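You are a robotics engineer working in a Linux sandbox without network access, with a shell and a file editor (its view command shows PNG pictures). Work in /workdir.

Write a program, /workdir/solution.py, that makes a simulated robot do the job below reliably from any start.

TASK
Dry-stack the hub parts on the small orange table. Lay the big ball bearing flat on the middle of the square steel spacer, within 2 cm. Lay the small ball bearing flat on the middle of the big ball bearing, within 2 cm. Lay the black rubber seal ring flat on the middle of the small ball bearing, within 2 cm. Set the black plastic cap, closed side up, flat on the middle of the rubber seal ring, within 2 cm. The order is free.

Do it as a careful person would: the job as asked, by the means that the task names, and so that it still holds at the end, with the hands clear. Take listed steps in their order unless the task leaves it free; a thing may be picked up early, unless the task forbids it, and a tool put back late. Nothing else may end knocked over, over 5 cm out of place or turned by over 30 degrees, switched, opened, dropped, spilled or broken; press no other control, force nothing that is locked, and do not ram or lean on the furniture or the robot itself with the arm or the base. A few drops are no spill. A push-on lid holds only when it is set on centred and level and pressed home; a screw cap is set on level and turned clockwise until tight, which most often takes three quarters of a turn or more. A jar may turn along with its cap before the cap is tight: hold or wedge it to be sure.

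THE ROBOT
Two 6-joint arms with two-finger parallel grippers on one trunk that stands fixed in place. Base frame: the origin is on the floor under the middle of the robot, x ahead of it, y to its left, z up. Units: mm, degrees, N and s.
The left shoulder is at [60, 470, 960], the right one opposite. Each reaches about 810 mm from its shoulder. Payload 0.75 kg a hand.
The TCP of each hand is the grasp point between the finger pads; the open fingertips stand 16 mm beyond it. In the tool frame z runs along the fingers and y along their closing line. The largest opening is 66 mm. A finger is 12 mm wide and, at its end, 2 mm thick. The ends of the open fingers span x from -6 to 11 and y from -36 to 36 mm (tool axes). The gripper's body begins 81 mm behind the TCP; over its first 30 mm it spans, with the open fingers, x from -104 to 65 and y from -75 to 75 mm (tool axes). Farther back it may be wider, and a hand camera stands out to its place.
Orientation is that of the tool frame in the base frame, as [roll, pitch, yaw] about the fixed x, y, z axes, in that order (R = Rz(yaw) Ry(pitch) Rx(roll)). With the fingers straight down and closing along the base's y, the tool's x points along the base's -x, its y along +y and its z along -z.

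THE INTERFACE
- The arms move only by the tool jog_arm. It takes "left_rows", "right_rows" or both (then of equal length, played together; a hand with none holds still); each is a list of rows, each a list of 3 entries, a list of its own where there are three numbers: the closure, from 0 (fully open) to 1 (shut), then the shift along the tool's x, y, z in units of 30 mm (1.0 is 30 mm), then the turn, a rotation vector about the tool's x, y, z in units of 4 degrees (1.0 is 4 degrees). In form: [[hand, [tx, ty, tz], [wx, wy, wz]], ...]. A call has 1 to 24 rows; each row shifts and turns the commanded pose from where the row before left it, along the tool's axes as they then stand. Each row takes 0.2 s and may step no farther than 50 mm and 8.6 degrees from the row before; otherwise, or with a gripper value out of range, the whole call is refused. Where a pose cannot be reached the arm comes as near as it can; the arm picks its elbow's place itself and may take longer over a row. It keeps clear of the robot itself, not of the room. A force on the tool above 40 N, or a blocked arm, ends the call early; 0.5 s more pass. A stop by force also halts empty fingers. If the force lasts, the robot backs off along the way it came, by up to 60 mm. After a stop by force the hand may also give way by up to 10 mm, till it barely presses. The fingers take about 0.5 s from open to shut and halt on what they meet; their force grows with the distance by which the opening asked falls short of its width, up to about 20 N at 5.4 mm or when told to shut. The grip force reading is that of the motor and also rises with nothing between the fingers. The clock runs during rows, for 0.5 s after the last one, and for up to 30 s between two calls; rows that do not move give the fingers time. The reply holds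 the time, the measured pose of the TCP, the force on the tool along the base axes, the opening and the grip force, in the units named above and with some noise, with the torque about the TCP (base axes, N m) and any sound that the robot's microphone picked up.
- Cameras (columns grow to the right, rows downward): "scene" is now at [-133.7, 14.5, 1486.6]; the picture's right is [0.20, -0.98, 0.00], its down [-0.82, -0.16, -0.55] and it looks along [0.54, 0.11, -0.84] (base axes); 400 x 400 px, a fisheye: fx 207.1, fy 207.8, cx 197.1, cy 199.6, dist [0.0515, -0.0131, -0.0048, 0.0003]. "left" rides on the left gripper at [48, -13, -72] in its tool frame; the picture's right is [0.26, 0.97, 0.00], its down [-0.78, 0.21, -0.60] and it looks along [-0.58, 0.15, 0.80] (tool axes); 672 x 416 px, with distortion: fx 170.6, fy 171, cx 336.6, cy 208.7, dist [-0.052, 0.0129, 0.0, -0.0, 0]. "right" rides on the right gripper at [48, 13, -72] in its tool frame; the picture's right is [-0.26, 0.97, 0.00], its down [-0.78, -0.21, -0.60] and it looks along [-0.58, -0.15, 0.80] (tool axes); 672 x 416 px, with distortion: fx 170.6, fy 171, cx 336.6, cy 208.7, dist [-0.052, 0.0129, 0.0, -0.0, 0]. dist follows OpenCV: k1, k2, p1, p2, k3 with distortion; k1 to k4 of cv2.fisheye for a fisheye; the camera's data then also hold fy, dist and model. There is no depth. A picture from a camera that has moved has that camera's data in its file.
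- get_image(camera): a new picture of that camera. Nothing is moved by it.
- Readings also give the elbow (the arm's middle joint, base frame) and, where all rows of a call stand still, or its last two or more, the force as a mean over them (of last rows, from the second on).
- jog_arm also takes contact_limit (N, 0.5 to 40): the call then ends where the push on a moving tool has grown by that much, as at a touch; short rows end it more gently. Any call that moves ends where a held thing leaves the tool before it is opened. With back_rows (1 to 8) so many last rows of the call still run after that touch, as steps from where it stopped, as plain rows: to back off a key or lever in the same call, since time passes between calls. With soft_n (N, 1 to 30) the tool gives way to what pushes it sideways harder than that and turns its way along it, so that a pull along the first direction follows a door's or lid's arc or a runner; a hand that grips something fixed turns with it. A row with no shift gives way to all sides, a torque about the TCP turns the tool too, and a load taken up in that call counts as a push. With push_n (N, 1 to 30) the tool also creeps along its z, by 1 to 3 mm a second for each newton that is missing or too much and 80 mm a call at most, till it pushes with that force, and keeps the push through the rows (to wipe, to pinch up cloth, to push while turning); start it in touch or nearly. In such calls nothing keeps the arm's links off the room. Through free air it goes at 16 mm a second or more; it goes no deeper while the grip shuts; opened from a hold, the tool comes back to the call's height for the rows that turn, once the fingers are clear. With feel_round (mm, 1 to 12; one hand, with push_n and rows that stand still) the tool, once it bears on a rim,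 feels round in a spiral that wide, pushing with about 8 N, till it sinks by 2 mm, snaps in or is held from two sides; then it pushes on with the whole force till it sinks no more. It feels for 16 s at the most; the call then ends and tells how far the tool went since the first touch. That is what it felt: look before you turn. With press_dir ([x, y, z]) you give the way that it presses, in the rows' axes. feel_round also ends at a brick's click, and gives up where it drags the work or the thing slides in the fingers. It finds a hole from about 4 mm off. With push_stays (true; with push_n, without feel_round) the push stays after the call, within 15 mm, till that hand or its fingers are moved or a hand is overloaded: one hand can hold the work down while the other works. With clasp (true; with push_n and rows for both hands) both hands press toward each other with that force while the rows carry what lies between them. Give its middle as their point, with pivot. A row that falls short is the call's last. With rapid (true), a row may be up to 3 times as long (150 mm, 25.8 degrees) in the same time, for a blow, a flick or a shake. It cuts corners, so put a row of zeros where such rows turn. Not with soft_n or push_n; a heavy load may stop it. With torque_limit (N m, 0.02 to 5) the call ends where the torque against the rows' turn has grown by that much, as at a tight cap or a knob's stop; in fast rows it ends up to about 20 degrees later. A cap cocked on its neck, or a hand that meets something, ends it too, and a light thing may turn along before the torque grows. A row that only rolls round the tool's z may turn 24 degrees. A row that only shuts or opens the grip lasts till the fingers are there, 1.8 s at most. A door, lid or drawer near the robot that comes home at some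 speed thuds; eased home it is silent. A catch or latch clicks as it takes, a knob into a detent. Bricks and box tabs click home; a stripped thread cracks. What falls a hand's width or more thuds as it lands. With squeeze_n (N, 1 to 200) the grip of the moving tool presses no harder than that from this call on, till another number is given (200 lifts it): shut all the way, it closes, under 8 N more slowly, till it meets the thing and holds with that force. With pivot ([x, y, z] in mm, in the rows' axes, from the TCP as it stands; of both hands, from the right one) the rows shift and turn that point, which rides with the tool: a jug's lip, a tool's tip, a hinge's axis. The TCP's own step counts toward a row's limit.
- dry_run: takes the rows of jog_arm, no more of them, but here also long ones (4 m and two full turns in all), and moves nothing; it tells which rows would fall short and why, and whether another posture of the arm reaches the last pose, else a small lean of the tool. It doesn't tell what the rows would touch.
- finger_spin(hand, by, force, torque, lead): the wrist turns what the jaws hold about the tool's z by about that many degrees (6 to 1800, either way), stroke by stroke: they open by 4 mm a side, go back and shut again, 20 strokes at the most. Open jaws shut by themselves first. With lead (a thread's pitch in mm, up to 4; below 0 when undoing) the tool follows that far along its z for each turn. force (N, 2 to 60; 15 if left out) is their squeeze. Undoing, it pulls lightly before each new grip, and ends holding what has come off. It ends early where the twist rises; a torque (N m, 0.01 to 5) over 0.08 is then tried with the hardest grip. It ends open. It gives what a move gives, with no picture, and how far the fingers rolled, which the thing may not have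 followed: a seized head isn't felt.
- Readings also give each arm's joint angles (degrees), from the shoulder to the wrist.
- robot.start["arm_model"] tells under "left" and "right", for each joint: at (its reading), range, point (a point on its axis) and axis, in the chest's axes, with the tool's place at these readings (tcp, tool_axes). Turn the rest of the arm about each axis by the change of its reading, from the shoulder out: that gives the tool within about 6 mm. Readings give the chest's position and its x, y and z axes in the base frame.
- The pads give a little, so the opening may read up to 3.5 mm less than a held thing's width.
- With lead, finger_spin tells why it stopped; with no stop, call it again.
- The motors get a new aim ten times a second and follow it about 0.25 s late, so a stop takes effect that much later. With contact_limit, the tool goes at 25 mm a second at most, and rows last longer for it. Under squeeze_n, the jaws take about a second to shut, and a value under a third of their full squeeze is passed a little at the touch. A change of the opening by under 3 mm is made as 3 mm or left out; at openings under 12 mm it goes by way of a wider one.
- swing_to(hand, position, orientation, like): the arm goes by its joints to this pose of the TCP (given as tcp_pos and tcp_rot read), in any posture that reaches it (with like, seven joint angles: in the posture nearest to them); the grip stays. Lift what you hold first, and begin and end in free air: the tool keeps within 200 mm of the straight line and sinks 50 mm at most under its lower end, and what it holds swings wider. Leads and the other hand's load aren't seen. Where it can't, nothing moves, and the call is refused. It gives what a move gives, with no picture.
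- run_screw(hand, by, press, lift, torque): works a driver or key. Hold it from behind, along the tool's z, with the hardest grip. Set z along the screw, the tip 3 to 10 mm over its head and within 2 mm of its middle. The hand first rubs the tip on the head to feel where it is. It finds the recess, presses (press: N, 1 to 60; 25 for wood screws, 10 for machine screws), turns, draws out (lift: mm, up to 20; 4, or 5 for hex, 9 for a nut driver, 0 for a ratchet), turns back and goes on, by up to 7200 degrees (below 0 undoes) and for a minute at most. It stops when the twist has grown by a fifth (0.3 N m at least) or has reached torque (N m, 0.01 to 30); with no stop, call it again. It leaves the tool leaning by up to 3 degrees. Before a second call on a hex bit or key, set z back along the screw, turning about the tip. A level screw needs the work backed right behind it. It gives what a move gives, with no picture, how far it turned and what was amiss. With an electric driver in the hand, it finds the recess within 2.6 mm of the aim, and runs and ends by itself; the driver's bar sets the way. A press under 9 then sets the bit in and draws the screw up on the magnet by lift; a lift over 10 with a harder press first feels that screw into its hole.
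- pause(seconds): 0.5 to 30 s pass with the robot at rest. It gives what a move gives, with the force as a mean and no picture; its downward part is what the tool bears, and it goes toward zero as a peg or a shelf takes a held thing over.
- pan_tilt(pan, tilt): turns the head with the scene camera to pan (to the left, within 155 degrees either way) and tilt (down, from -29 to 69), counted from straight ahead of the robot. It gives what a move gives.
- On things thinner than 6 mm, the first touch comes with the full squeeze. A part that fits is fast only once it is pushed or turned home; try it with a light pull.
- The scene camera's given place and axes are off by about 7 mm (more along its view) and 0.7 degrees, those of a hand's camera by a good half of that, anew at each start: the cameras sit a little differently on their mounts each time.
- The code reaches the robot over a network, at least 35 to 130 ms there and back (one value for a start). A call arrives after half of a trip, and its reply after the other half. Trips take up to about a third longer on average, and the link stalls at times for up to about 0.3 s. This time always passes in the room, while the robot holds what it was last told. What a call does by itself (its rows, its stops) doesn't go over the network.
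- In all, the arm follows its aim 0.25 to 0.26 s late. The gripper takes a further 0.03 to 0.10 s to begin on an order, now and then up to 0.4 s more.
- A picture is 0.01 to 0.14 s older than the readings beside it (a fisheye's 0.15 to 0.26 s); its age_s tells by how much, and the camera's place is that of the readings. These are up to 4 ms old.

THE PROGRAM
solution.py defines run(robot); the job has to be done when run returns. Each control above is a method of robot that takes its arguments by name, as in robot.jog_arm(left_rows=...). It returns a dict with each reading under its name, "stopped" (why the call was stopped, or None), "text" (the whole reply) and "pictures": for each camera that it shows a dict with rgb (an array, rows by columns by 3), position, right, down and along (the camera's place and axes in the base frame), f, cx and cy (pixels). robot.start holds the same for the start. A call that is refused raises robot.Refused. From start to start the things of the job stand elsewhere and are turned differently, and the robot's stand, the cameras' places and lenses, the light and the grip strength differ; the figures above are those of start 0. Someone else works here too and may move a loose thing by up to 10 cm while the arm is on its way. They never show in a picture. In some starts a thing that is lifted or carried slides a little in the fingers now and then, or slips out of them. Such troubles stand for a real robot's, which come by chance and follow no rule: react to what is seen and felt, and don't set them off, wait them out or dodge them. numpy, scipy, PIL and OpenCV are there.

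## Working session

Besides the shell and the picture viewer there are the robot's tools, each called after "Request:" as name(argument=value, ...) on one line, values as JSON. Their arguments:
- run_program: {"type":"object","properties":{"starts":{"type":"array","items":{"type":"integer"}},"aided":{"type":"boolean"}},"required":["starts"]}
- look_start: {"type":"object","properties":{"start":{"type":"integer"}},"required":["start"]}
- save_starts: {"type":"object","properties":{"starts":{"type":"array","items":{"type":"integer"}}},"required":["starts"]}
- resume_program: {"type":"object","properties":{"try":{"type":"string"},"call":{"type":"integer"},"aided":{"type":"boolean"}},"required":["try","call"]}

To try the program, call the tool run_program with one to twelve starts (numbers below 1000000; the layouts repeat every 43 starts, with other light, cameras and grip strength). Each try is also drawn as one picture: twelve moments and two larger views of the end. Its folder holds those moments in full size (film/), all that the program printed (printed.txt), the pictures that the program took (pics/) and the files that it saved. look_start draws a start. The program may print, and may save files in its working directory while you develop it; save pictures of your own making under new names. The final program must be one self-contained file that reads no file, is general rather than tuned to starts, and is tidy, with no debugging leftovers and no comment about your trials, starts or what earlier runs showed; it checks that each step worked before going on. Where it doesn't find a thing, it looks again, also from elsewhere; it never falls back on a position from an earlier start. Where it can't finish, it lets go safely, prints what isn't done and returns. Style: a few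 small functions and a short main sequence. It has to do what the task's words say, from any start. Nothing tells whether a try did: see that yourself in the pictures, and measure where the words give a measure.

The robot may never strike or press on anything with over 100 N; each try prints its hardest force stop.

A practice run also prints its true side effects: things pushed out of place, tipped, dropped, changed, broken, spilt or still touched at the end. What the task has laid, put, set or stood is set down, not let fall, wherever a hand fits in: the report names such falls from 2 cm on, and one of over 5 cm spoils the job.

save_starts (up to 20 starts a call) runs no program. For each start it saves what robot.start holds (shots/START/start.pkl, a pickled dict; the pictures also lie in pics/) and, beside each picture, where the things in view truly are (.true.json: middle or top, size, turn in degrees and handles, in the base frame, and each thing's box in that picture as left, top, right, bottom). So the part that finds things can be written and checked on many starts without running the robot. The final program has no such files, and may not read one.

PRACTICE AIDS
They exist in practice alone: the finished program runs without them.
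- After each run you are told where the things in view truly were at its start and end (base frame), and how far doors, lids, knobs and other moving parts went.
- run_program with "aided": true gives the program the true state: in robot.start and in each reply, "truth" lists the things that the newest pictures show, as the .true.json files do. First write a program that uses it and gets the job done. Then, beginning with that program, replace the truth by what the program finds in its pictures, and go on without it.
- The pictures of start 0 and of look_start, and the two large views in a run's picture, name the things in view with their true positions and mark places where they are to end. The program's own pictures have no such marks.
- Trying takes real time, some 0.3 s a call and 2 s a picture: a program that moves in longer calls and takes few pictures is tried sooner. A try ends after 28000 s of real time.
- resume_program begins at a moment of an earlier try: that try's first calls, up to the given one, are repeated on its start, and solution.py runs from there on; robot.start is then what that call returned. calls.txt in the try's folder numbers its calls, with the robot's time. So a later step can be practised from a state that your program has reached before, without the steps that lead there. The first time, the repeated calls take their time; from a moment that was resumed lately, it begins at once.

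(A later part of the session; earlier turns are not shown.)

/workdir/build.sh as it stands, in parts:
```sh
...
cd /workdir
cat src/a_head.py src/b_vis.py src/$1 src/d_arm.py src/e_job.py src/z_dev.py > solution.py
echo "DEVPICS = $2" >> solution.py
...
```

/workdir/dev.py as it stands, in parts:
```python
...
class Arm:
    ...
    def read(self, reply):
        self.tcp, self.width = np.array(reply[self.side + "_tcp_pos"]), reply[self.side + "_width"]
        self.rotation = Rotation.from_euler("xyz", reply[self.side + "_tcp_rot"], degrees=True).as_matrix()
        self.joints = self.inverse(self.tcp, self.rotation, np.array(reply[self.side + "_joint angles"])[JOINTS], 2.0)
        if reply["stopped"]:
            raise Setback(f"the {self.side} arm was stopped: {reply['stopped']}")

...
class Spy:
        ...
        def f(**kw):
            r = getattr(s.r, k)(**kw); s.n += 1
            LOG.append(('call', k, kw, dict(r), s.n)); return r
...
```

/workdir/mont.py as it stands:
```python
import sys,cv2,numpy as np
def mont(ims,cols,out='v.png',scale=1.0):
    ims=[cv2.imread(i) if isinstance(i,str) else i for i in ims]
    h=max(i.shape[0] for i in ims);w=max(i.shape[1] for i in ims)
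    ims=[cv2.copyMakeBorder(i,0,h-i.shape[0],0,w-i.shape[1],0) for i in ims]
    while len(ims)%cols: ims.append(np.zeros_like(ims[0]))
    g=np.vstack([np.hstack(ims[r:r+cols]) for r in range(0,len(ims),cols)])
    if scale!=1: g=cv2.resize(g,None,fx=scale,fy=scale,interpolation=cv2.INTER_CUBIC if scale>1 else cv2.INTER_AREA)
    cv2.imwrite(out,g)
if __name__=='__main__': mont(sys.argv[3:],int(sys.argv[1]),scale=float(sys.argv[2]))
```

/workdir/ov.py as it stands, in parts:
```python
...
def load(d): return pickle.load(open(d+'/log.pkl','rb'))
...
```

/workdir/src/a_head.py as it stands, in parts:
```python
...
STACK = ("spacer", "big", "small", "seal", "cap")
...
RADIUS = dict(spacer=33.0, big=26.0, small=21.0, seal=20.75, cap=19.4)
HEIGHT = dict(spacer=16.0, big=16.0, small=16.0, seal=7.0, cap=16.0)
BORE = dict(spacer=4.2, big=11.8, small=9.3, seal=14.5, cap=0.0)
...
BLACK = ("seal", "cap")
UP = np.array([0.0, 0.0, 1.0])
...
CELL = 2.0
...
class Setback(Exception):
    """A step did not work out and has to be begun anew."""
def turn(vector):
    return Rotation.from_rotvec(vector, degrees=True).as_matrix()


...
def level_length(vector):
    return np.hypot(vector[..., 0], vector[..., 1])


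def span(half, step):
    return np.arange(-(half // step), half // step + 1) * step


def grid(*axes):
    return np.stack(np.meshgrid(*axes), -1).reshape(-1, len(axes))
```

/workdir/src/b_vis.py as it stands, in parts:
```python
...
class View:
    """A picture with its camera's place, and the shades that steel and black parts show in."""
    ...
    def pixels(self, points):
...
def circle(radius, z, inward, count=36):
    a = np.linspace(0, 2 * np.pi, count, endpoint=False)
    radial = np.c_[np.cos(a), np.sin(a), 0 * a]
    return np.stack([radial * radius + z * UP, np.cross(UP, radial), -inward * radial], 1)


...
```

View /workdir/v.png

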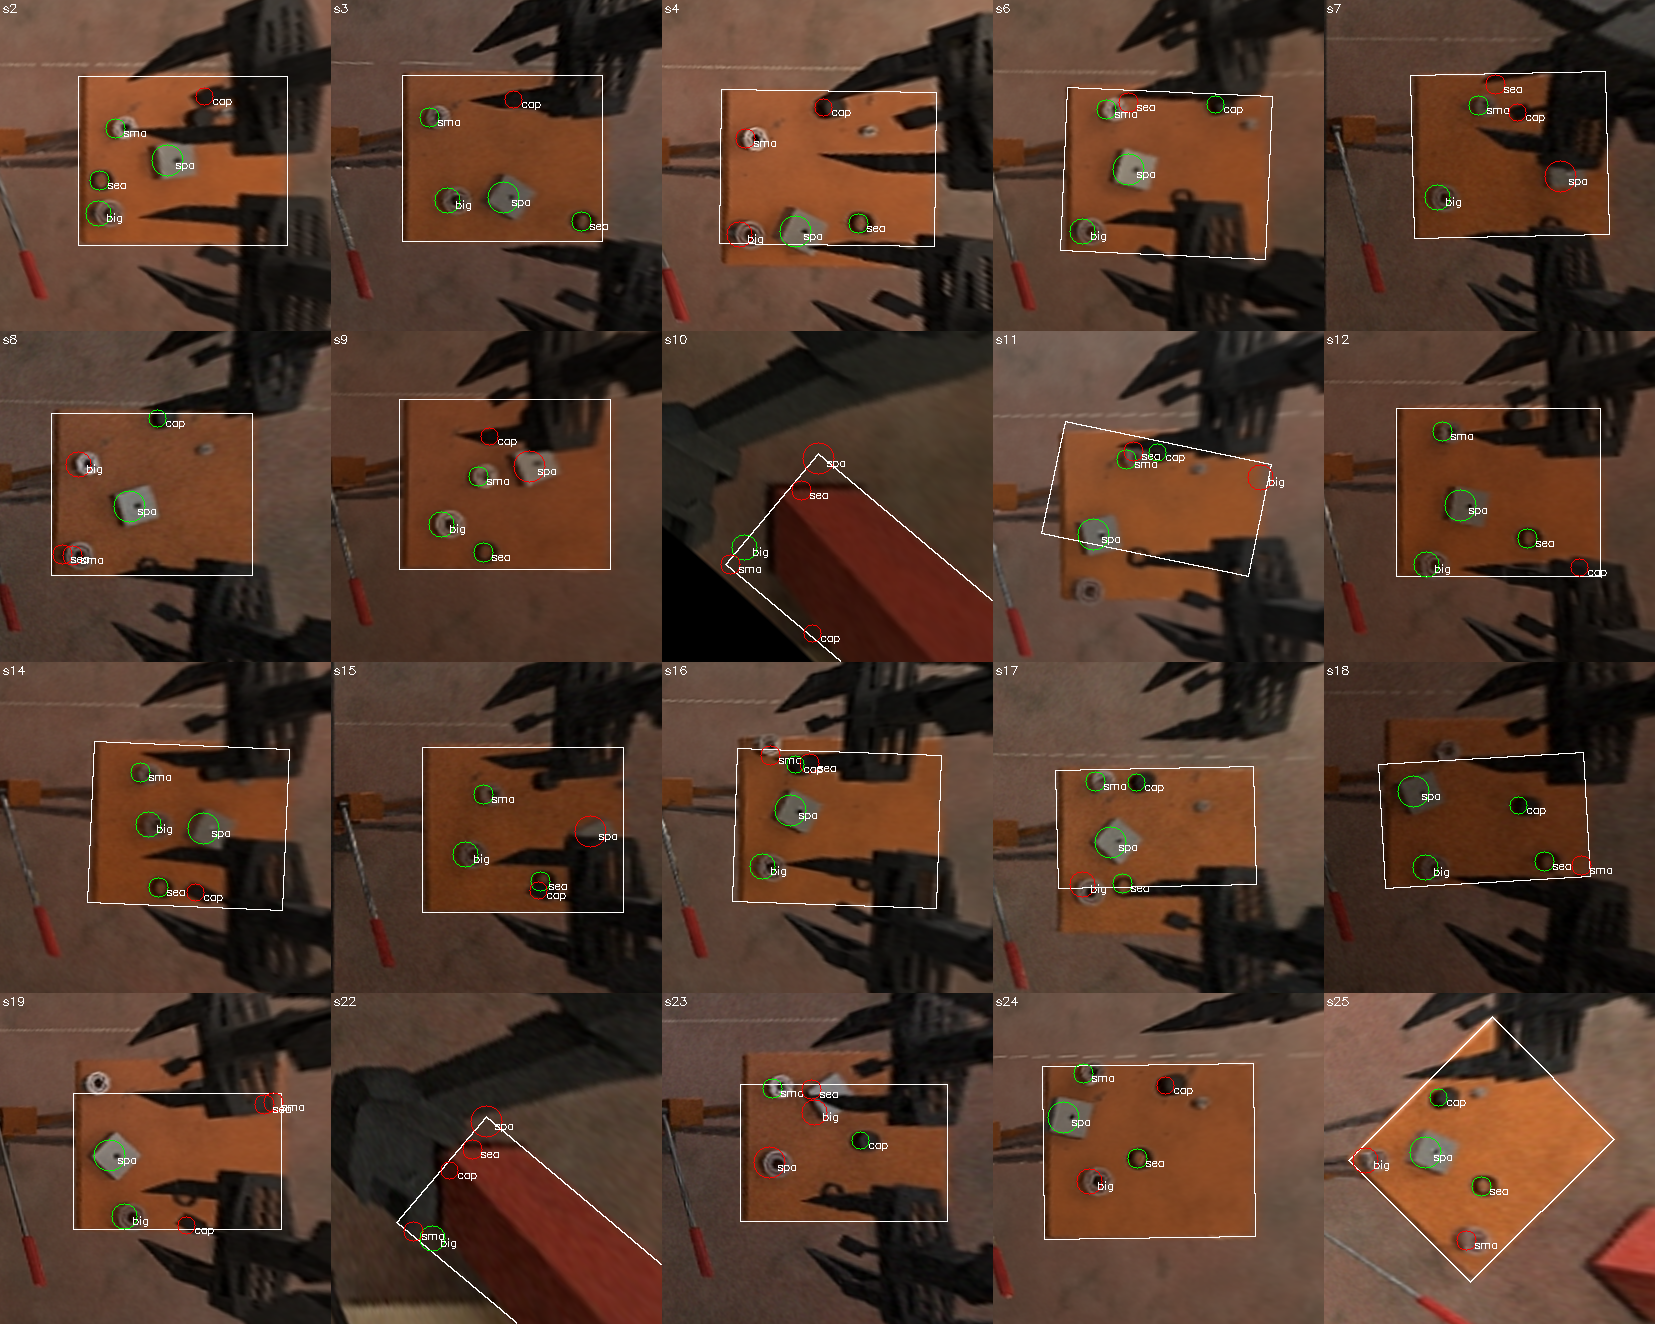

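```bash
cd /workdir; cat > src/c_scene.py <<'E'
# ---------------------------------------------------------------- the head camera's map

def disc(diameter):
    return cv2.getStructuringElement(cv2.MORPH_ELLIPSE, (int(diameter / CELL) | 1,) * 2)


class TopView:
    """The head picture redrawn as seen from above a table top at the given height."""

    def __init__(self, view, height):
        side = span(400, CELL)
        self.places = grid(side + 500, side, [height]).reshape(len(side), len(side), 3)
        rgb = cv2.remap(view.data["rgb"].astype(np.float32), view.pixels(self.places).astype(np.float32), None, cv2.INTER_LINEAR)
        self.inset = self.table(cv2.GaussianBlur(rgb, (0, 0), 2) + 1)
        self.free = self.inset > 4
        self.lean = (self.places[self.free].mean(0) - view.eye)[:2] / (view.eye[2] - height)
        red, _, blue = cv2.split(rgb + 3)
        plain = np.median((blue / red)[self.free])
        self.black = np.clip((0.8 - red / np.median(red[self.free])) / 0.4, 0, 1)
        self.grey = np.clip((blue / red - plain) / (0.75 - plain), 0, 1)

    @staticmethod
    def table(rgb):
        """How far each cell lies inside the rectangle of the largest orange patch."""
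        red, green, blue = cv2.split(rgb)
        orange = (red - blue) / (red + blue) * (green > 0.36 * red) * (green < 0.7 * red) * (red > 20)
        mask = (orange > 0.78 * np.percentile(orange, 95)).astype(np.uint8)
        mask = cv2.morphologyEx(mask, cv2.MORPH_OPEN, disc(8))
        outlines = cv2.findContours(mask, cv2.RETR_EXTERNAL, cv2.CHAIN_APPROX_SIMPLE)[0]
        if outlines:
            mask = cv2.fillPoly(0 * mask, [max(outlines, key=cv2.contourArea)], 1)
            mask = cv2.morphologyEx(cv2.morphologyEx(mask, cv2.MORPH_CLOSE, disc(90)), cv2.MORPH_OPEN, disc(110))
        if not mask.any():
            raise Setback("the table is not in sight")
        corners = cv2.boxPoints(cv2.minAreaRect(cv2.findNonZero(mask)))
        return cv2.distanceTransform(cv2.fillConvexPoly(0 * mask, corners.round().astype(np.int32), 1), cv2.DIST_L2, 5) * CELL

    def radii(self, cells, name, yaw):
        """How far from a part's axis the sight lines through cells pass, at five levels from its foot to its top."""
        levels = [(cells - self.lean * z) @ turn(UP * yaw)[:2, :2] for z in np.linspace(0, HEIGHT[name], 5)]
        return np.array([abs(xy).max(-1) if name == "spacer" else level_length(xy) for xy in levels])

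    def likeness(self, name, yaw, free):
        """For each cell: how much a part with its foot there stands out from the table around it."""
        def mean(shade, stencil, least):
            stencil = stencil.astype(np.float32) / max(stencil.sum(), 1)
            weight = free.astype(np.float32)
            return cv2.filter2D(shade * weight, -1, stencil) / np.maximum(cv2.filter2D(weight, -1, stencil), least)

        side, r = span(80, CELL), RADIUS[name]
        radii = self.radii(grid(side, side).reshape(len(side), len(side), 2), name, yaw)
        body, bore = radii.min(0), radii.max(0) < BORE[name]
        around = (body > r + 1) & (body < r + 9)
        if name in BLACK:
            score = mean(self.black, (body < r) & ~bore, 0.6) - mean(self.black, around, 0.3) - 0.7 * mean(self.black, bore, 0.3)
        else:
            steel = self.grey * (1 - self.black)
            score = mean(steel, (radii[-1] < r) & (radii[-1] > BORE[name]), 0.4) - mean(steel, around, 0.3)
        return score * (self.inset > 8)

    def find(self, names):
        """Score, foot and yaw of each part. Look-alikes are tried in both orders, and each takes up its cells."""
        found = {}
        for group in (["spacer"], ["big", "small"], ["cap", "seal"]):
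            tries = []
            for order in itertools.permutations([name for name in group if name in names]):
                free, fits = self.free.copy(), {}
                for name in order:
                    yaws = np.arange(0, 90, 7.5) if name == "spacer" else [0]
                    scores = np.array([self.likeness(name, yaw, free) for yaw in yaws])
                    i, *cell = np.unravel_index(scores.argmax(), scores.shape)
                    fits[name] = scores.max(), self.places[tuple(cell)], yaws[i]
                    free &= self.radii((self.places - fits[name][1])[..., :2], name, yaws[i]).min(0) > RADIUS[name] + 3
                tries.append((sum(fit[0] for fit in fits.values()), fits, free))
            self.margin = abs(tries[0][0] - tries[-1][0]) if "big" in group else getattr(self, "margin", 0)
            _, fits, self.free = max(tries, key=lambda entry: entry[0])
            found.update(fits)
        return found


E
cat > t17.py <<'E'
import pickle,sys,time
exec(open('src/a_head.py').read()+open('src/b_vis.py').read()+open('src/c_scene.py').read())
from mont import mont
np.set_printoptions(precision=0,suppress=True,linewidth=200)
S=pickle.load(open('set.pkl','rb'));ims=[];Z=[]
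for n,p,th in S:
    if '.' in n and not n.endswith('.0'): continue
    v=View(p);t0=time.time();T=TopView(v,985.);f=T.find(STACK)
    E={k:f[k][1][:2]-th[k]['centre'][:2] for k in STACK if k in th};m=np.median(list(E.values()),0)
    bad=[k for k in E if np.linalg.norm(E[k]-m)>(11 if n[0]!='s' else 25) and (n[0]!='s' or k not in BLACK)]
    Z.append([f[k][0] if k in E and k not in bad and n[0]!='s' else np.nan for k in STACK]+[T.margin])
    if bad:
        print(n,m,' '.join(f'{k}{E[k]-m}{f[k][0]:.2f}' for k in bad),f'{T.margin:.2f} {time.time()-t0:.1f}s')
        im=cv2.remap(p['rgb'][...,::-1].copy(),v.pixels(T.places).astype(np.float32),None,cv2.INTER_CUBIC)
        im[(T.inset>0)&(T.inset<3)]=255
        for k in STACK:
            c=((f[k][1]-T.places[0,0])[:2]/CELL).astype(int);cv2.circle(im,tuple(c),int(RADIUS[k]/CELL),(0,0,255) if k in bad else (0,255,0));cv2.putText(im,k[:3],tuple(c+8),0,.35,(255,255,255))
        im=im[50:-50,50:-50].copy();cv2.putText(im,n,(2,12),0,.4,(255,255,255));ims.append(im)
np.set_printoptions(precision=2);print(np.nanpercentile(Z,[0,5,50],0),len(Z))
if ims: mont(ims[:15],5)
E
python3 t17.py
```

```text
s7 [-37.  -8.] spacer[-221.   65.]0.32 big[ 108. -175.]0.42 small[168. 154.]0.43 0.02 1.4s
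s15 [-5. 37.] spacer[-247.    0.]0.28 big[  37. -147.]0.45 small[187.  41.]0.31 0.03 1.4s
s26 [-14.  -4.] spacer[-220.   11.]0.44 small[338.  10.]0.14 0.11 1.3s
s27 [-14.  14.] big[  0. 114.]0.18 small[ -9. -76.]0.32 0.01 1.4s
[[0.57 0.31 0.34 0.4  0.8  0.  ]
 [0.59 0.33 0.38 0.41 0.8  0.  ]
 [0.76 0.5  0.59 0.51 0.84 0.01]] 66
```

View /workdir/v.png

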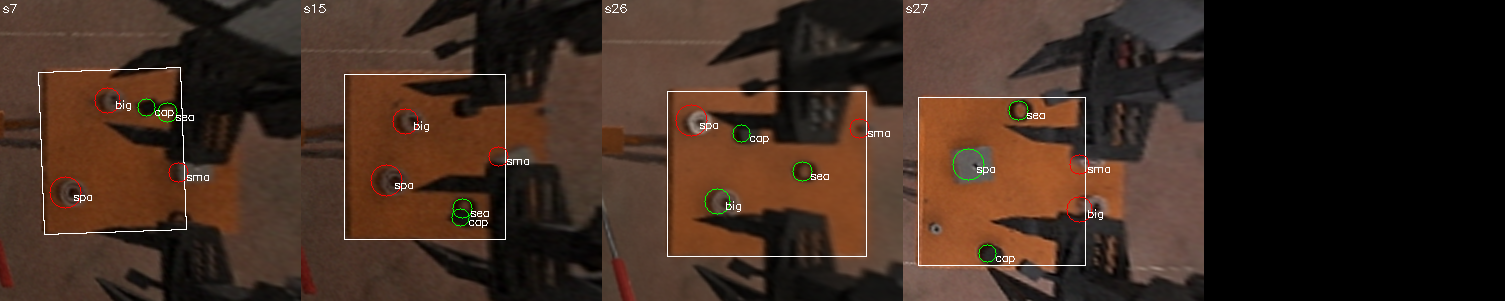

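```bash
cd /workdir && ls && cat build.sh && wc -l src/* && cat src/a_head.py src/b_vis.py
```

```text
a1.py
a2.py
base.py
build.sh
dev.py
dump.py
e1.py
e2.py
e3.py
fr.npy
kin.py
lay.py
mkset.py
mont.py
ov.py
pics
plot.py
rep.py
runs
set.pkl
shots
solution.py
src
start0
surv.py
t1.py
t10.py
t11.py
t12.py
t13.py
t14.py
t15.py
t16.py
t17.py
t2.py
t3.py
t4.py
t5.py
t6.py
t7.py
t8.py
t9.py
tips.pkl
v.png
v2.png
vis.py
#!/bin/bash
# usage: build.sh survey_file devpics
cd /workdir
cat src/a_head.py src/b_vis.py src/$1 src/d_arm.py src/e_job.py src/z_dev.py > solution.py
echo "DEVPICS = $2" >> solution.py
cp solution.py dev.py
python3 -c "import dev"
   61 src/a_head.py
  144 src/b_vis.py
   80 src/c_scene.py
   12 src/c_truth.py
  142 src/d_arm.py
  187 src/e_job.py
   35 src/z_dev.py
  661 total
"""Dry-stacks the big bearing, the small bearing, the seal ring and the cap on the spacer.

The head camera maps the table. Each part is then measured by a hand camera against that hand's own
fingertips, taken by its sides and set down on the part below. Units are mm and degrees.
"""
import itertools

import cv2
import numpy as np
from scipy.spatial.transform import Rotation

STACK = ("spacer", "big", "small", "seal", "cap")
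TITLE = dict(spacer="spacer", big="big bearing", small="small bearing", seal="seal ring", cap="cap")
RADIUS = dict(spacer=33.0, big=26.0, small=21.0, seal=20.75, cap=19.4)
HEIGHT = dict(spacer=16.0, big=16.0, small=16.0, seal=7.0, cap=16.0)
BORE = dict(spacer=4.2, big=11.8, small=9.3, seal=14.5, cap=0.0)
SHIELD = dict(big=(20.7, 15.9), small=(16.6, 12.9))
SQUEEZE = dict(big=200, small=200, seal=4, cap=8)
TIP_HEIGHT = dict(big=5.0, small=5.0, seal=0.5, cap=5.0)
BLACK = ("seal", "cap")

UP = np.array([0.0, 0.0, 1.0])
TIP = np.array([8.4, 0.0, 16.0])
JOINTS = [0, 1, 3, 4, 5, 6]
CELL = 2.0
OPENING, WRIST_TO_TCP, ARM_SPAN = 66.0, 200.0, 601.0


class Setback(Exception):
    """A step did not work out and has to be begun anew."""


def turn(vector):
    return Rotation.from_rotvec(vector, degrees=True).as_matrix()


def angles(rotation):
    return Rotation.from_matrix(rotation).as_rotvec(degrees=True)


def lean(heading, tilt):
    """Tool axes with the jaws level and the fingers tilted from straight down toward heading."""
    return turn(UP * heading) @ turn([0, 180 - tilt, 0])


def bearing(vector):
    return np.degrees(np.arctan2(vector[1], vector[0]))


def level_length(vector):
    return np.hypot(vector[..., 0], vector[..., 1])


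def span(half, step):
    return np.arange(-(half // step), half // step + 1) * step


def grid(*axes):
    return np.stack(np.meshgrid(*axes), -1).reshape(-1, len(axes))


# ---------------------------------------------------------------- pictures

class View:
    """A picture with its camera's place, and the shades that steel and black parts show in."""

    def __init__(self, picture, eye=None, axes=None):
        self.data = picture
        self.eye = np.array(picture["position"] if eye is None else eye, float)
        self.axes = np.array([picture[key] for key in ("right", "down", "along")] if axes is None else axes, float)
        red, _, blue = cv2.split(cv2.GaussianBlur(picture["rgb"].astype(np.float32), (0, 0), 0.7))
        self.shades = dict(steel=blue - 0.5 * red, black=0.4 * blue - red, level=red + 15, seen=np.ones_like(red))

    def pixels(self, points):
        p = (points - self.eye) @ self.axes.T
        xy = p[..., :2] / np.maximum(p[..., 2:], 1.0)
        r = np.linalg.norm(xy, axis=-1, keepdims=True) + 1e-9
        k = self.data["dist"]
        if self.data["model"] == "fisheye":
            xy = xy / r * np.arctan(r) * np.polyval([*k[::-1], 1], np.arctan(r) ** 2)
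        else:
            xy = xy * np.polyval([k[4], k[1], k[0], 1], r * r)
        return xy * [self.data["f"], self.data["fy"]] + [self.data["cx"], self.data["cy"]]

    def sample(self, shade, pixels):
        rows = pixels.reshape(-1, pixels.shape[-2], 2).astype(np.float32)
        parts = [cv2.remap(self.shades[shade], rows[i:i + 30000], None, cv2.INTER_LINEAR)
                 for i in range(0, len(rows), 30000)]
        return np.concatenate(parts).reshape(pixels.shape[:-1])

    def contrast(self, shade, inner, outer):
        level = np.maximum(np.maximum(self.sample("level", inner), self.sample("level", outer)), 15)
        seen = self.sample("seen", inner) * self.sample("seen", outer)
        return seen * np.tanh((self.sample(shade, inner) - self.sample(shade, outer)) / (0.2 * level))

    def hide(self, points):
        """Leaves out what lies behind the body with these corners."""
        cv2.fillConvexPoly(self.shades["seen"], cv2.convexHull(self.pixels(points).round().astype(np.int32)), 0)


def circle(radius, z, inward, count=36):
    a = np.linspace(0, 2 * np.pi, count, endpoint=False)
    radial = np.c_[np.cos(a), np.sin(a), 0 * a]
    return np.stack([radial * radius + z * UP, np.cross(UP, radial), -inward * radial], 1)


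def line(a, b, inside, count):
    a, b = np.array(a, float), np.array(b, float)
    return np.array([[a + t * (b - a), (b - a) / np.linalg.norm(b - a), inside] for t in np.linspace(0.1, 0.9, count)])


def placed(edges, rotation, place):
    edges = edges @ rotation.T
    edges[:, 0] += place
    return edges


def outline(name, eye, stacked=False):
    """Rows of (point, tangent, way into the part) on the edges seen from eye, counted from the part's foot."""
    r, h = RADIUS[name], HEIGHT[name]
    if name == "spacer":
        sides = [line([r, -r, z], [r, r, z], [-1, 0, 0], 16) @ turn(UP * a).T for z in (h, 0) for a in (0, 90, 180, 270)]
        seen = sides[:4] + [side for side in sides[4:] if side[0, 2] @ eye < -r - 15]
        return np.concatenate([*seen, circle(BORE[name], h, -1, 16)])
    if name in SHIELD:
        return np.concatenate([circle(ring, h, (-1) ** i) for i, ring in enumerate((r, *SHIELD[name], BORE[name]))])
    top = circle(r, h, 1, 60)
    foot = circle(RADIUS["seal"], -HEIGHT["seal"], 1, 60) if name == "cap" and stacked else circle(r, 0, 1, 60)
    near = top[:, 2] @ eye < -r
    edges = [top[~near], foot[near]]
    for i in np.flatnonzero(near != np.roll(near, 1)):
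        edges.append(line(foot[i, 0], top[i, 0], top[i, 2], int(h / 3)))
    for z in (0, h) if BORE[name] else ():
        rim = circle(BORE[name], z, -1)
        other = eye + (rim[:, 0] - eye) * (h - z - eye[2]) / (z - eye[2])
        edges.append(rim[level_length(other) < BORE[name]])
    return np.concatenate(edges)


def finger_outline():
    edges = []
    for s in (-1, 1):
        a, b = TIP + [0, 33.4 * s, 0], TIP + [-10.4, 33.4 * s, 0]
        edges += [line(a, b, [0, s, 0], 8), line(a, a + [2.4, 7.5 * s, -14], [-1, 0, 0], 12),
                  line(b, b + [-5, 1.35 * s, -14], [1, 0, 0], 12)]
    return np.concatenate(edges)


def normals(view, edges):
    at = view.pixels(edges[:, 0])
    along = view.pixels(edges[:, 0] + 0.1 * edges[:, 1]) - at
    across = along[:, ::-1] * [1, -1] / (np.linalg.norm(along, axis=1, keepdims=True) + 1e-9)
    inward = ((view.pixels(edges[:, 0] + 0.1 * edges[:, 2]) - at) * across).sum(1)
    return at, across * np.sign(inward)[:, None]


def refine(view, shade, model, start, spread):
    """Draws the edges model(x) onto the picture's; gives x and the share of them that match."""
    x, free = np.array(start, float), np.eye(len(start))
    for reach in (4, 4, 3, 3, 2, 2, 1.5, 1.5):
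        at, across = normals(view, model(x))
        steps = span(reach, 0.125)
        probe = at[:, None] + steps[:, None] * across[:, None]
        inner, outer = probe + 0.7 * across[:, None], probe - 0.7 * across[:, None]
        best = (view.sample(shade, inner) - view.sample(shade, outer)).argmax(1)
        gap = steps[best]
        weight = np.clip(2 * view.contrast(shade, inner, outer)[np.arange(len(best)), best], 0, 1) * (abs(gap) < reach)
        slope = np.array([((view.pixels(model(x + 0.01 * e)[:, 0]) - at) * across).sum(1) * 100 for e in free]).T
        step, prior = 0 * x, 1 / np.square(spread)
        for _ in range(5):
            pull = slope.T * weight / (1 + ((gap - slope @ step) / (0.25 * reach)) ** 2) ** 2
            step = np.linalg.solve(pull @ slope + free * prior, pull @ gap + (start - x) * prior)
        x += step
    return x, np.sum(weight / (1 + (gap / 0.8) ** 4)) / max(view.sample("seen", at).sum(), 0.5 * len(at))


def fit_part(view, name, guess, reach, depth, slant, stacked=False):
    """How well the part matches near guess, and its foot and tilt there."""
    shade = "black" if name in BLACK else "steel"
    yaws = np.arange(0, 90, 6) if name == "spacer" else [0]
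    fits = []
    for rise in span(depth, 6):
        feet, scores = guess + grid(span(reach, 2.5), span(reach, 2.5), [rise]), []
        for yaw in yaws:
            edges = outline(name, (view.eye - guess) @ turn(UP * yaw), stacked)[::2] @ turn(UP * yaw).T
            inner, outer = (view.pixels(feet[:, None] + edges[:, 0] + s * edges[:, 2]) for s in (2, -2))
            scores.append(view.contrast(shade, inner, outer).mean(1))
        i, j = np.unravel_index(np.argmax(scores), np.shape(scores))
        edges = outline(name, (view.eye - feet[j]) @ turn(UP * yaws[i]), stacked)
        x, match = refine(view, shade, lambda x: placed(edges, turn([*x[3:5], 0]) @ turn(UP * x[5]), x[:3]),
                          [*feet[j], 0, 0, yaws[i]], [20, 20, 6, slant, slant, 20 if name == "spacer" else 0.01])
        fits.append((match, x[:3], np.array([*x[3:5], 0])))
    return max(fits, key=lambda fit: fit[0])


def fit_mount(view):
    """Where the open fingertips show that the camera sits; view is in the tool's axes."""
    edges = finger_outline()
    shifts = grid(span(14, 1.5), span(14, 1.5), span(18, 3)) @ view.axes
    moved, across = view.pixels(shifts[:, None] + edges[:, 0]), normals(view, edges)[1]
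    start = shifts[view.contrast("black", moved + 2 * across, moved - 2 * across).mean(1).argmax()]
    shift, match = refine(view, "black", lambda x: placed(edges, np.eye(3), x), start, [20] * 3)
    return view.eye - shift, match
```

```bash
cd /workdir && cat src/d_arm.py src/e_job.py
```

```text
# ---------------------------------------------------------------- the arms

class Arm:
    """One arm. Places are in its own readings; offset takes the head camera's map to them."""

    def __init__(self, robot, side):
        self.robot, self.side = robot, side
        model, chest = robot.start["arm_model"][side], np.array(robot.start["chest position"])
        self.zero, self.limits = np.array(model["at"])[JOINTS], np.array(model["range"])[JOINTS]
        self.points, self.axes = np.array(model["point"])[JOINTS] + chest, np.array(model["axis"])[JOINTS]
        self.home = model["tcp"] + chest, turn(angles(np.transpose(model["tool_axes"])))
        self.shoulder = self.points[1]
        self.skew, self.offset, self.sighted = np.zeros(3), np.zeros(3), False
        self.lag_bias = np.zeros((2, 6))
        self.closure, self.held = 0.0, None
        self.read(robot.start)
        self.command = self.tcp, self.rotation
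        view = View(robot.start["pictures"][side])
        self.lens = view.axes @ self.rotation
        self.mount, self.mount_match = self.rotation.T @ (view.eye - self.tcp), 0.0

    def forward(self, joints):
        rotation, shift, axes, points = np.eye(3), np.zeros(3), [], []
        for axis, point, step in zip(self.axes, self.points, turn(self.axes * (joints - self.zero)[:, None])):
            axes.append(rotation @ axis)
            points.append(rotation @ point + shift)
            rotation, shift = rotation @ step, shift + rotation @ (point - step @ point)
        tcp = rotation @ self.home[0] + shift
        return tcp, rotation @ self.home[1], np.c_[np.radians(np.cross(axes, tcp - points)), axes].T

    def inverse(self, tcp, rotation, seed=None, trust=0.0):
        seed = np.array([self.axes[0, 2] * bearing(tcp - self.shoulder), 20, 60, 0, 70, 0]) if seed is None else seed
        joints = seed.astype(float)
        for _ in range(40):
            at, axes, slope = self.forward(joints)
            miss = np.r_[tcp - at, angles(rotation @ axes.T)]
            step = np.linalg.solve(slope.T @ slope + (trust + 1e-3) * np.eye(6), slope.T @ miss + trust * (seed - joints))
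            joints += step * 15 / max(abs(step).max(), 15)
            if abs(step).max() < 1e-3:
                break
        return joints

    def read(self, reply):
        self.tcp, self.width = np.array(reply[self.side + "_tcp_pos"]), reply[self.side + "_width"]
        self.rotation = Rotation.from_euler("xyz", reply[self.side + "_tcp_rot"], degrees=True).as_matrix()
        self.joints = self.inverse(self.tcp, self.rotation, np.array(reply[self.side + "_joint angles"])[JOINTS], 2.0)
        if reply["stopped"]:
            raise Setback(f"the {self.side} arm was stopped: {reply['stopped']}")

    def radial(self, place):
        return turn(UP * bearing(place - self.shoulder))

    def true_turn(self, tcp):
        """From the tool's axes as read to the axes as they truly stand."""
        return turn(self.radial(tcp) @ self.skew)

    @property
    def tool(self):
        return self.true_turn(self.tcp) @ self.rotation

    def spare_reach(self, tcp, tool):
        wrist = tcp - self.true_turn(tcp).T @ tool[:, 2] * WRIST_TO_TCP
        return ARM_SPAN - np.linalg.norm(wrist - self.shoulder)

    def posture(self, tcp, tool):
        if self.spare_reach(tcp, tool) < 0:
            raise Setback(f"the {self.side} arm does not reach {tcp.round()}")
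        return self.inverse(tcp, self.true_turn(tcp).T @ tool)

    def raised(self, joints, height):
        """The posture with the tool that much higher, by the shoulder alone."""
        return joints + np.eye(6)[1] * height / self.forward(joints)[2][2, 1]

    def lag(self, joints, way):
        """How far friction and weight leave each joint from its command after a move that way."""
        reach = level_length(self.forward(joints)[0] - self.shoulder)
        rising, falling = self.lag_bias + [[-0.12, 0.2, -0.15, -0.1, -0.25, -0.12],
                                           [0.12, 0.57 + 0.0036 * reach, 1.1, 0.1, 0.4, 0.12]]
        return (rising + falling + np.clip(way / 0.08, -1, 1) * (rising - falling)) / 2

    def rows_to(self, tcp, rotation):
        at, axes = self.command
        spin = angles(axes.T @ rotation)
        count = 1 + int(max(np.linalg.norm(tcp - at) / 45, np.linalg.norm(spin) / 8))
        self.command = tcp, rotation
        return [[self.closure, list((axes @ turn(spin * i / count)).T @ (tcp - at) / count / 30), list(spin / count / 4)]
                for i in range(count)]

    def play(self, rows, **options):
        for i in range(0, len(rows), 24):
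            self.read(self.robot.jog_arm(**{self.side + "_rows": rows[i:i + 24]}, **options))

    def move(self, *goals, pace=25, learn=True):
        """Goes through these postures, commanding each joint ahead by its lag."""
        rows, start = [], self.joints
        for goal in goals:
            way = goal - start
            rows += self.rows_to(*self.forward(start - self.lag(start, np.clip(way, -0.06, 0.06)))[:2])
            count = 1 + int(np.linalg.norm(self.forward(goal)[0] - self.forward(start)[0]) / pace)
            for joints in np.linspace(start, goal, count + 1)[1:]:
                rows += self.rows_to(*self.forward(joints - self.lag(joints, way))[:2])
            start = goal
        self.play(rows + self.rows_to(*self.command))
        if learn:
            miss = np.clip(self.joints - goal, -0.6, 0.6) * np.where(abs(way) > 0.3, 0.7, 0.4)
            self.lag_bias += miss * [way > 0.08, way < -0.08]

    def settle(self):
        """Takes the push off all joints without moving them."""
        self.move(self.joints, learn=False)

    def swing(self, joints):
        joints = joints - self.lag(joints, joints - self.joints)
        self.command = self.forward(joints)[:2]
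        self.read(self.robot.swing_to(
            hand=self.side, position=list(self.command[0]), like=list(np.insert(joints, 2, 0)),
            orientation=list(Rotation.from_matrix(self.command[1]).as_euler("xyz", degrees=True))))

    def jaws(self, opening, squeeze=200):
        self.closure = float(np.clip(1 - opening / OPENING, 0, 1))
        self.play(self.rows_to(*self.command) * 2, squeeze_n=squeeze)

    def park(self):
        """Goes up and out of the head camera's sight of the table."""
        rest = self.shoulder * [1, 0.9, 1] + [240, 0, 240]
        if np.linalg.norm(self.tcp - rest) > 50:
            self.swing(self.inverse(rest, lean(0, 0)))

    def look(self):
        picture = self.robot.get_image(camera=self.side)["pictures"][self.side]
        if self.closure == 0 and self.mount_match < 0.9:
            mount, match = fit_mount(View(picture, self.mount, self.lens))
            if match > max(self.mount_match, 0.6):
                self.mount, self.mount_match = mount, match
        view = View(picture, self.tcp + self.tool @ self.mount, self.lens @ self.tool.T)
        if self.held:
            name, foot, axes = self.held
            rims = np.concatenate([circle(RADIUS[name] + 1.5, z, 1)[:, 0] for z in (-1, HEIGHT[name] + 1)])
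            view.hide(self.tcp + (foot + rims @ axes.T) @ self.tool.T)
        return view


# ---------------------------------------------------------------- planning

def opening_for(name):
    return min(2 * RADIUS[name] + 16, OPENING)


def grasp_pose(name, foot, heading, tilt):
    """TCP and tool axes at which the fingertips stand on both sides of the part."""
    tool = lean(heading, tilt)
    tip = foot + turn(UP * heading) @ [0.15 * (tilt - 40), 0, TIP_HEIGHT[name]]
    return tip - tool @ TIP, tool


def hand_corners(opening):
    back, half = np.array([0, 6, 12, 20, 30, 45, 58]), opening / 2
    fingers = [np.c_[x, s * y, TIP[2] - back] for s in (-1, 1) for y in (half + 0 * back, half + 3 + 0.5 * back)
               for x in (TIP[0] + np.maximum(0.17 * back, 0.8 * back - 27), -2 - 0.36 * back)]
    return np.concatenate([*fingers, grid([56], span(26, 13), [-66]), grid([67], span(26, 13), [-82]),
                           grid([30], span(75, 25), [-81])])


def clearance(points, obstacles):
    """The least gap between the points and upright cylinders, given as rows of x, y, top and radius."""
    apart = points[:, None] - obstacles[:, :3]
    return np.maximum(level_length(apart) - obstacles[:, 3], apart[..., 2]).min()


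def plan_grasp(arm, name, foot, goal, obstacles):
    """The cheapest (cost, heading, tilt) at which this arm both takes the part and reaches the goal."""
    foot, goal, corners, plans = foot + arm.offset, goal + arm.offset, hand_corners(opening_for(name)), []
    for tilt in range(28, 55, 2):
        spare = arm.spare_reach(*grasp_pose(name, goal, bearing(goal - arm.shoulder), tilt))
        for swerve in span(45, 7.5) if spare > -12 else ():
            heading = bearing(foot - arm.shoulder) + swerve
            tcp, tool = grasp_pose(name, foot, heading, tilt)
            gap = clearance(tcp - arm.offset + corners @ tool.T, obstacles)
            if arm.spare_reach(tcp, tool) > 4 and gap > 0:
                cost = tilt / 10 + abs(swerve) / 15 + max(0, 12 - gap) ** 2 / 10 + max(0, 10 - spare) / 5
                plans.append((cost, heading, tilt))
    return min(plans, default=(np.inf, None, None))


# ---------------------------------------------------------------- taking and setting down

def measure(arm, name, guess, reach=12, depth=6, stacked=False):
    """Finds the part's foot near guess. As the part lies flat, its seeming tilt corrects the arm's skew."""
    match, foot, tilt = fit_part(arm.look(), name, guess, reach, depth, 1.5 if arm.sighted else 6, stacked)
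    note('measure', arm, name=name, guess=guess, foot=foot, tilt=tilt, match=match)
    if match < 0.45:
        raise Setback(f"the {TITLE[name]} is not where it was")
    if name == "spacer":
        return foot
    tilt = tilt * (1.0 if not arm.sighted else 0.3 if name == "cap" else 0.7)
    arm.skew -= arm.radial(arm.tcp).T @ tilt
    arm.sighted = True
    return arm.tcp + turn(-tilt) @ (foot - arm.tcp)


def aim(arm, name, foot, pose_at, height):
    """Hovers till a shoulder move alone leads to pose_at(the named part's foot); gives that foot and posture."""
    goal, reach = arm.posture(*pose_at(foot)), 25
    for _ in range(5):
        arm.move(arm.raised(goal, height))
        foot, reach = measure(arm, name, foot, reach), 12
        goal = arm.posture(*pose_at(foot))
        below = np.where(np.arange(6) == 1, goal, arm.joints)
        miss = level_length(arm.forward(below)[0] - arm.forward(goal)[0])
        note('aim', arm, miss=miss)
        if miss < 1.5:
            break
    return foot, goal


def lower_to_touch(arm, goal):
    """Goes down past goal in small steps till the tool stops following."""
    arm.move(arm.raised(goal, 4), pace=12)
    for depth in range(0, 25, 4):
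        before = arm.tcp[2]
        arm.move(arm.raised(goal, -depth), learn=False)
        note('lower', arm, depth=depth, dz=arm.tcp[2] - arm.forward(goal)[0][2])
        if depth and before - arm.tcp[2] < 1.5:
            return arm.settle()
    raise Setback("nothing bears the hand where it should")


def take(arm, scene, name, goal):
    _, heading, tilt = plan_grasp(arm, name, scene.feet[name], goal, scene.obstacles(name))
    foot = scene.feet[name] + arm.offset
    arm.swing(arm.raised(arm.posture(*grasp_pose(name, foot, heading, tilt)), 90))
    arm.play(arm.rows_to(*arm.command))
    foot = measure(arm, name, foot, 40, 24)
    arm.offset = foot - scene.feet[name]
    cost, heading, tilt = plan_grasp(arm, name, scene.feet[name], goal, scene.obstacles(name))
    note('plan', arm, cost=cost, heading=heading, tilt=tilt, offset=arm.offset, skew=arm.skew)
    if heading is None:
        raise Setback(f"the {arm.side} arm cannot move the {TITLE[name]}")
    arm.jaws(opening_for(name))
    foot, posture = aim(arm, name, foot, lambda at: grasp_pose(name, at, heading, tilt), 42)
    arm.offset = foot - scene.feet[name]
    if name == "seal":
        lower_to_touch(arm, posture)
    else:
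        arm.move(arm.raised(posture, 5), pace=12)
        arm.move(posture)
        arm.settle()
    note('down', arm, err=arm.radial(foot).T @ (arm.tcp - arm.forward(posture)[0]))
    arm.origin = arm.joints
    arm.held = name, arm.tool.T @ (foot - arm.tcp) * [1, 0, 1], arm.tool.T
    arm.jaws(0, SQUEEZE[name])
    note('grip', arm, width=arm.width, pic=True)
    if not -9 < arm.width - 2 * RADIUS[name] < 3:
        raise Setback(f"the fingers missed the {TITLE[name]}")
    arm.move(arm.raised(arm.joints, 30), pace=12)
    note('lifted', arm, width=arm.width, pic=True)
    return tilt


def held_pose(arm, foot, tilt):
    """TCP and tool axes that bring the held part's foot there, leaning more only where the reach is short."""
    for extra in range(9):
        tool = lean(bearing(foot - arm.shoulder), tilt + extra)
        tcp = foot - tool @ arm.held[1]
        if arm.spare_reach(tcp, tool) > 1:
            break
    return tcp, tool


def put(arm, scene, name, base, tilt):
    foot = scene.feet[base] + arm.offset
    pose_at = lambda at: held_pose(arm, at + UP * HEIGHT[base], tilt)
    goal = arm.posture(*pose_at(foot))
    height = 55 if base == "spacer" else 42
    arm.move(arm.raised(arm.joints, max(0, arm.forward(goal)[0][2] + 25 - arm.tcp[2])), arm.raised(goal, height))
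    foot, posture = aim(arm, base, foot, pose_at, height)
    lower_to_touch(arm, posture)
    note('set', arm, err=arm.radial(foot).T @ (arm.tcp - arm.forward(posture)[0]), width=arm.width, pic=True)
    arm.held = None
    arm.jaws(OPENING)
    arm.move(arm.raised(arm.joints, 50), pace=15)
    seen = measure(arm, name, foot + UP * HEIGHT[base], depth=0, stacked=True)
    note('placed', arm, off=arm.radial(foot).T @ (seen - foot - UP * HEIGHT[base]))
    scene.feet[base] = foot - arm.offset
    scene.feet[name] = seen - arm.offset
    arm.move(arm.raised(arm.joints, 40))


def back_off(arm):
    """Sets down what the hand still holds where it came from, lets go and parks."""
    arm.swing(arm.raised(arm.joints, 10 if arm.held and arm.width > 25 else 30))
    if arm.held and arm.width > 25:
        arm.move(arm.raised(arm.origin, max(30, arm.tcp[2] - arm.forward(arm.origin)[0][2])))
        lower_to_touch(arm, arm.origin)
    arm.held = None
    arm.jaws(OPENING)
    arm.move(arm.raised(arm.joints, 70))
    arm.park()


def run(robot):
    arms = [Arm(robot, side) for side in ("left", "right")]
    for arm in arms:
        arm.play(arm.rows_to(arm.tcp + [0, np.sign(arm.shoulder[1]) * 60, 40], arm.rotation))
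        arm.park()
        arm.look()
    robot.pan_tilt(pan=0, tilt=40)
    built, feet = 1, {}
    for _ in range(8):
        scene = survey(robot)
        feet.update(scene.feet); scene.feet = feet
        if built == len(STACK):
            break
        base, name = STACK[built - 1:built + 1]
        goal = scene.feet[base] + UP * HEIGHT[base]
        costs = [plan_grasp(arm, name, scene.feet[name], goal, scene.obstacles(name))[0] for arm in arms]
        arm = arms[np.argmin(costs)]
        note('choose', arm, name=name, costs=np.array(costs))
        if not np.isfinite(min(costs)):
            break
        try:
            tilt = take(arm, scene, name, goal)
            put(arm, scene, name, base, tilt)
            built += 1
            arm.park()
        except Setback as setback:
            note('setback', arm, why=str(setback), width=arm.width, pic=True)
            print(setback)
            back_off(arm)
```

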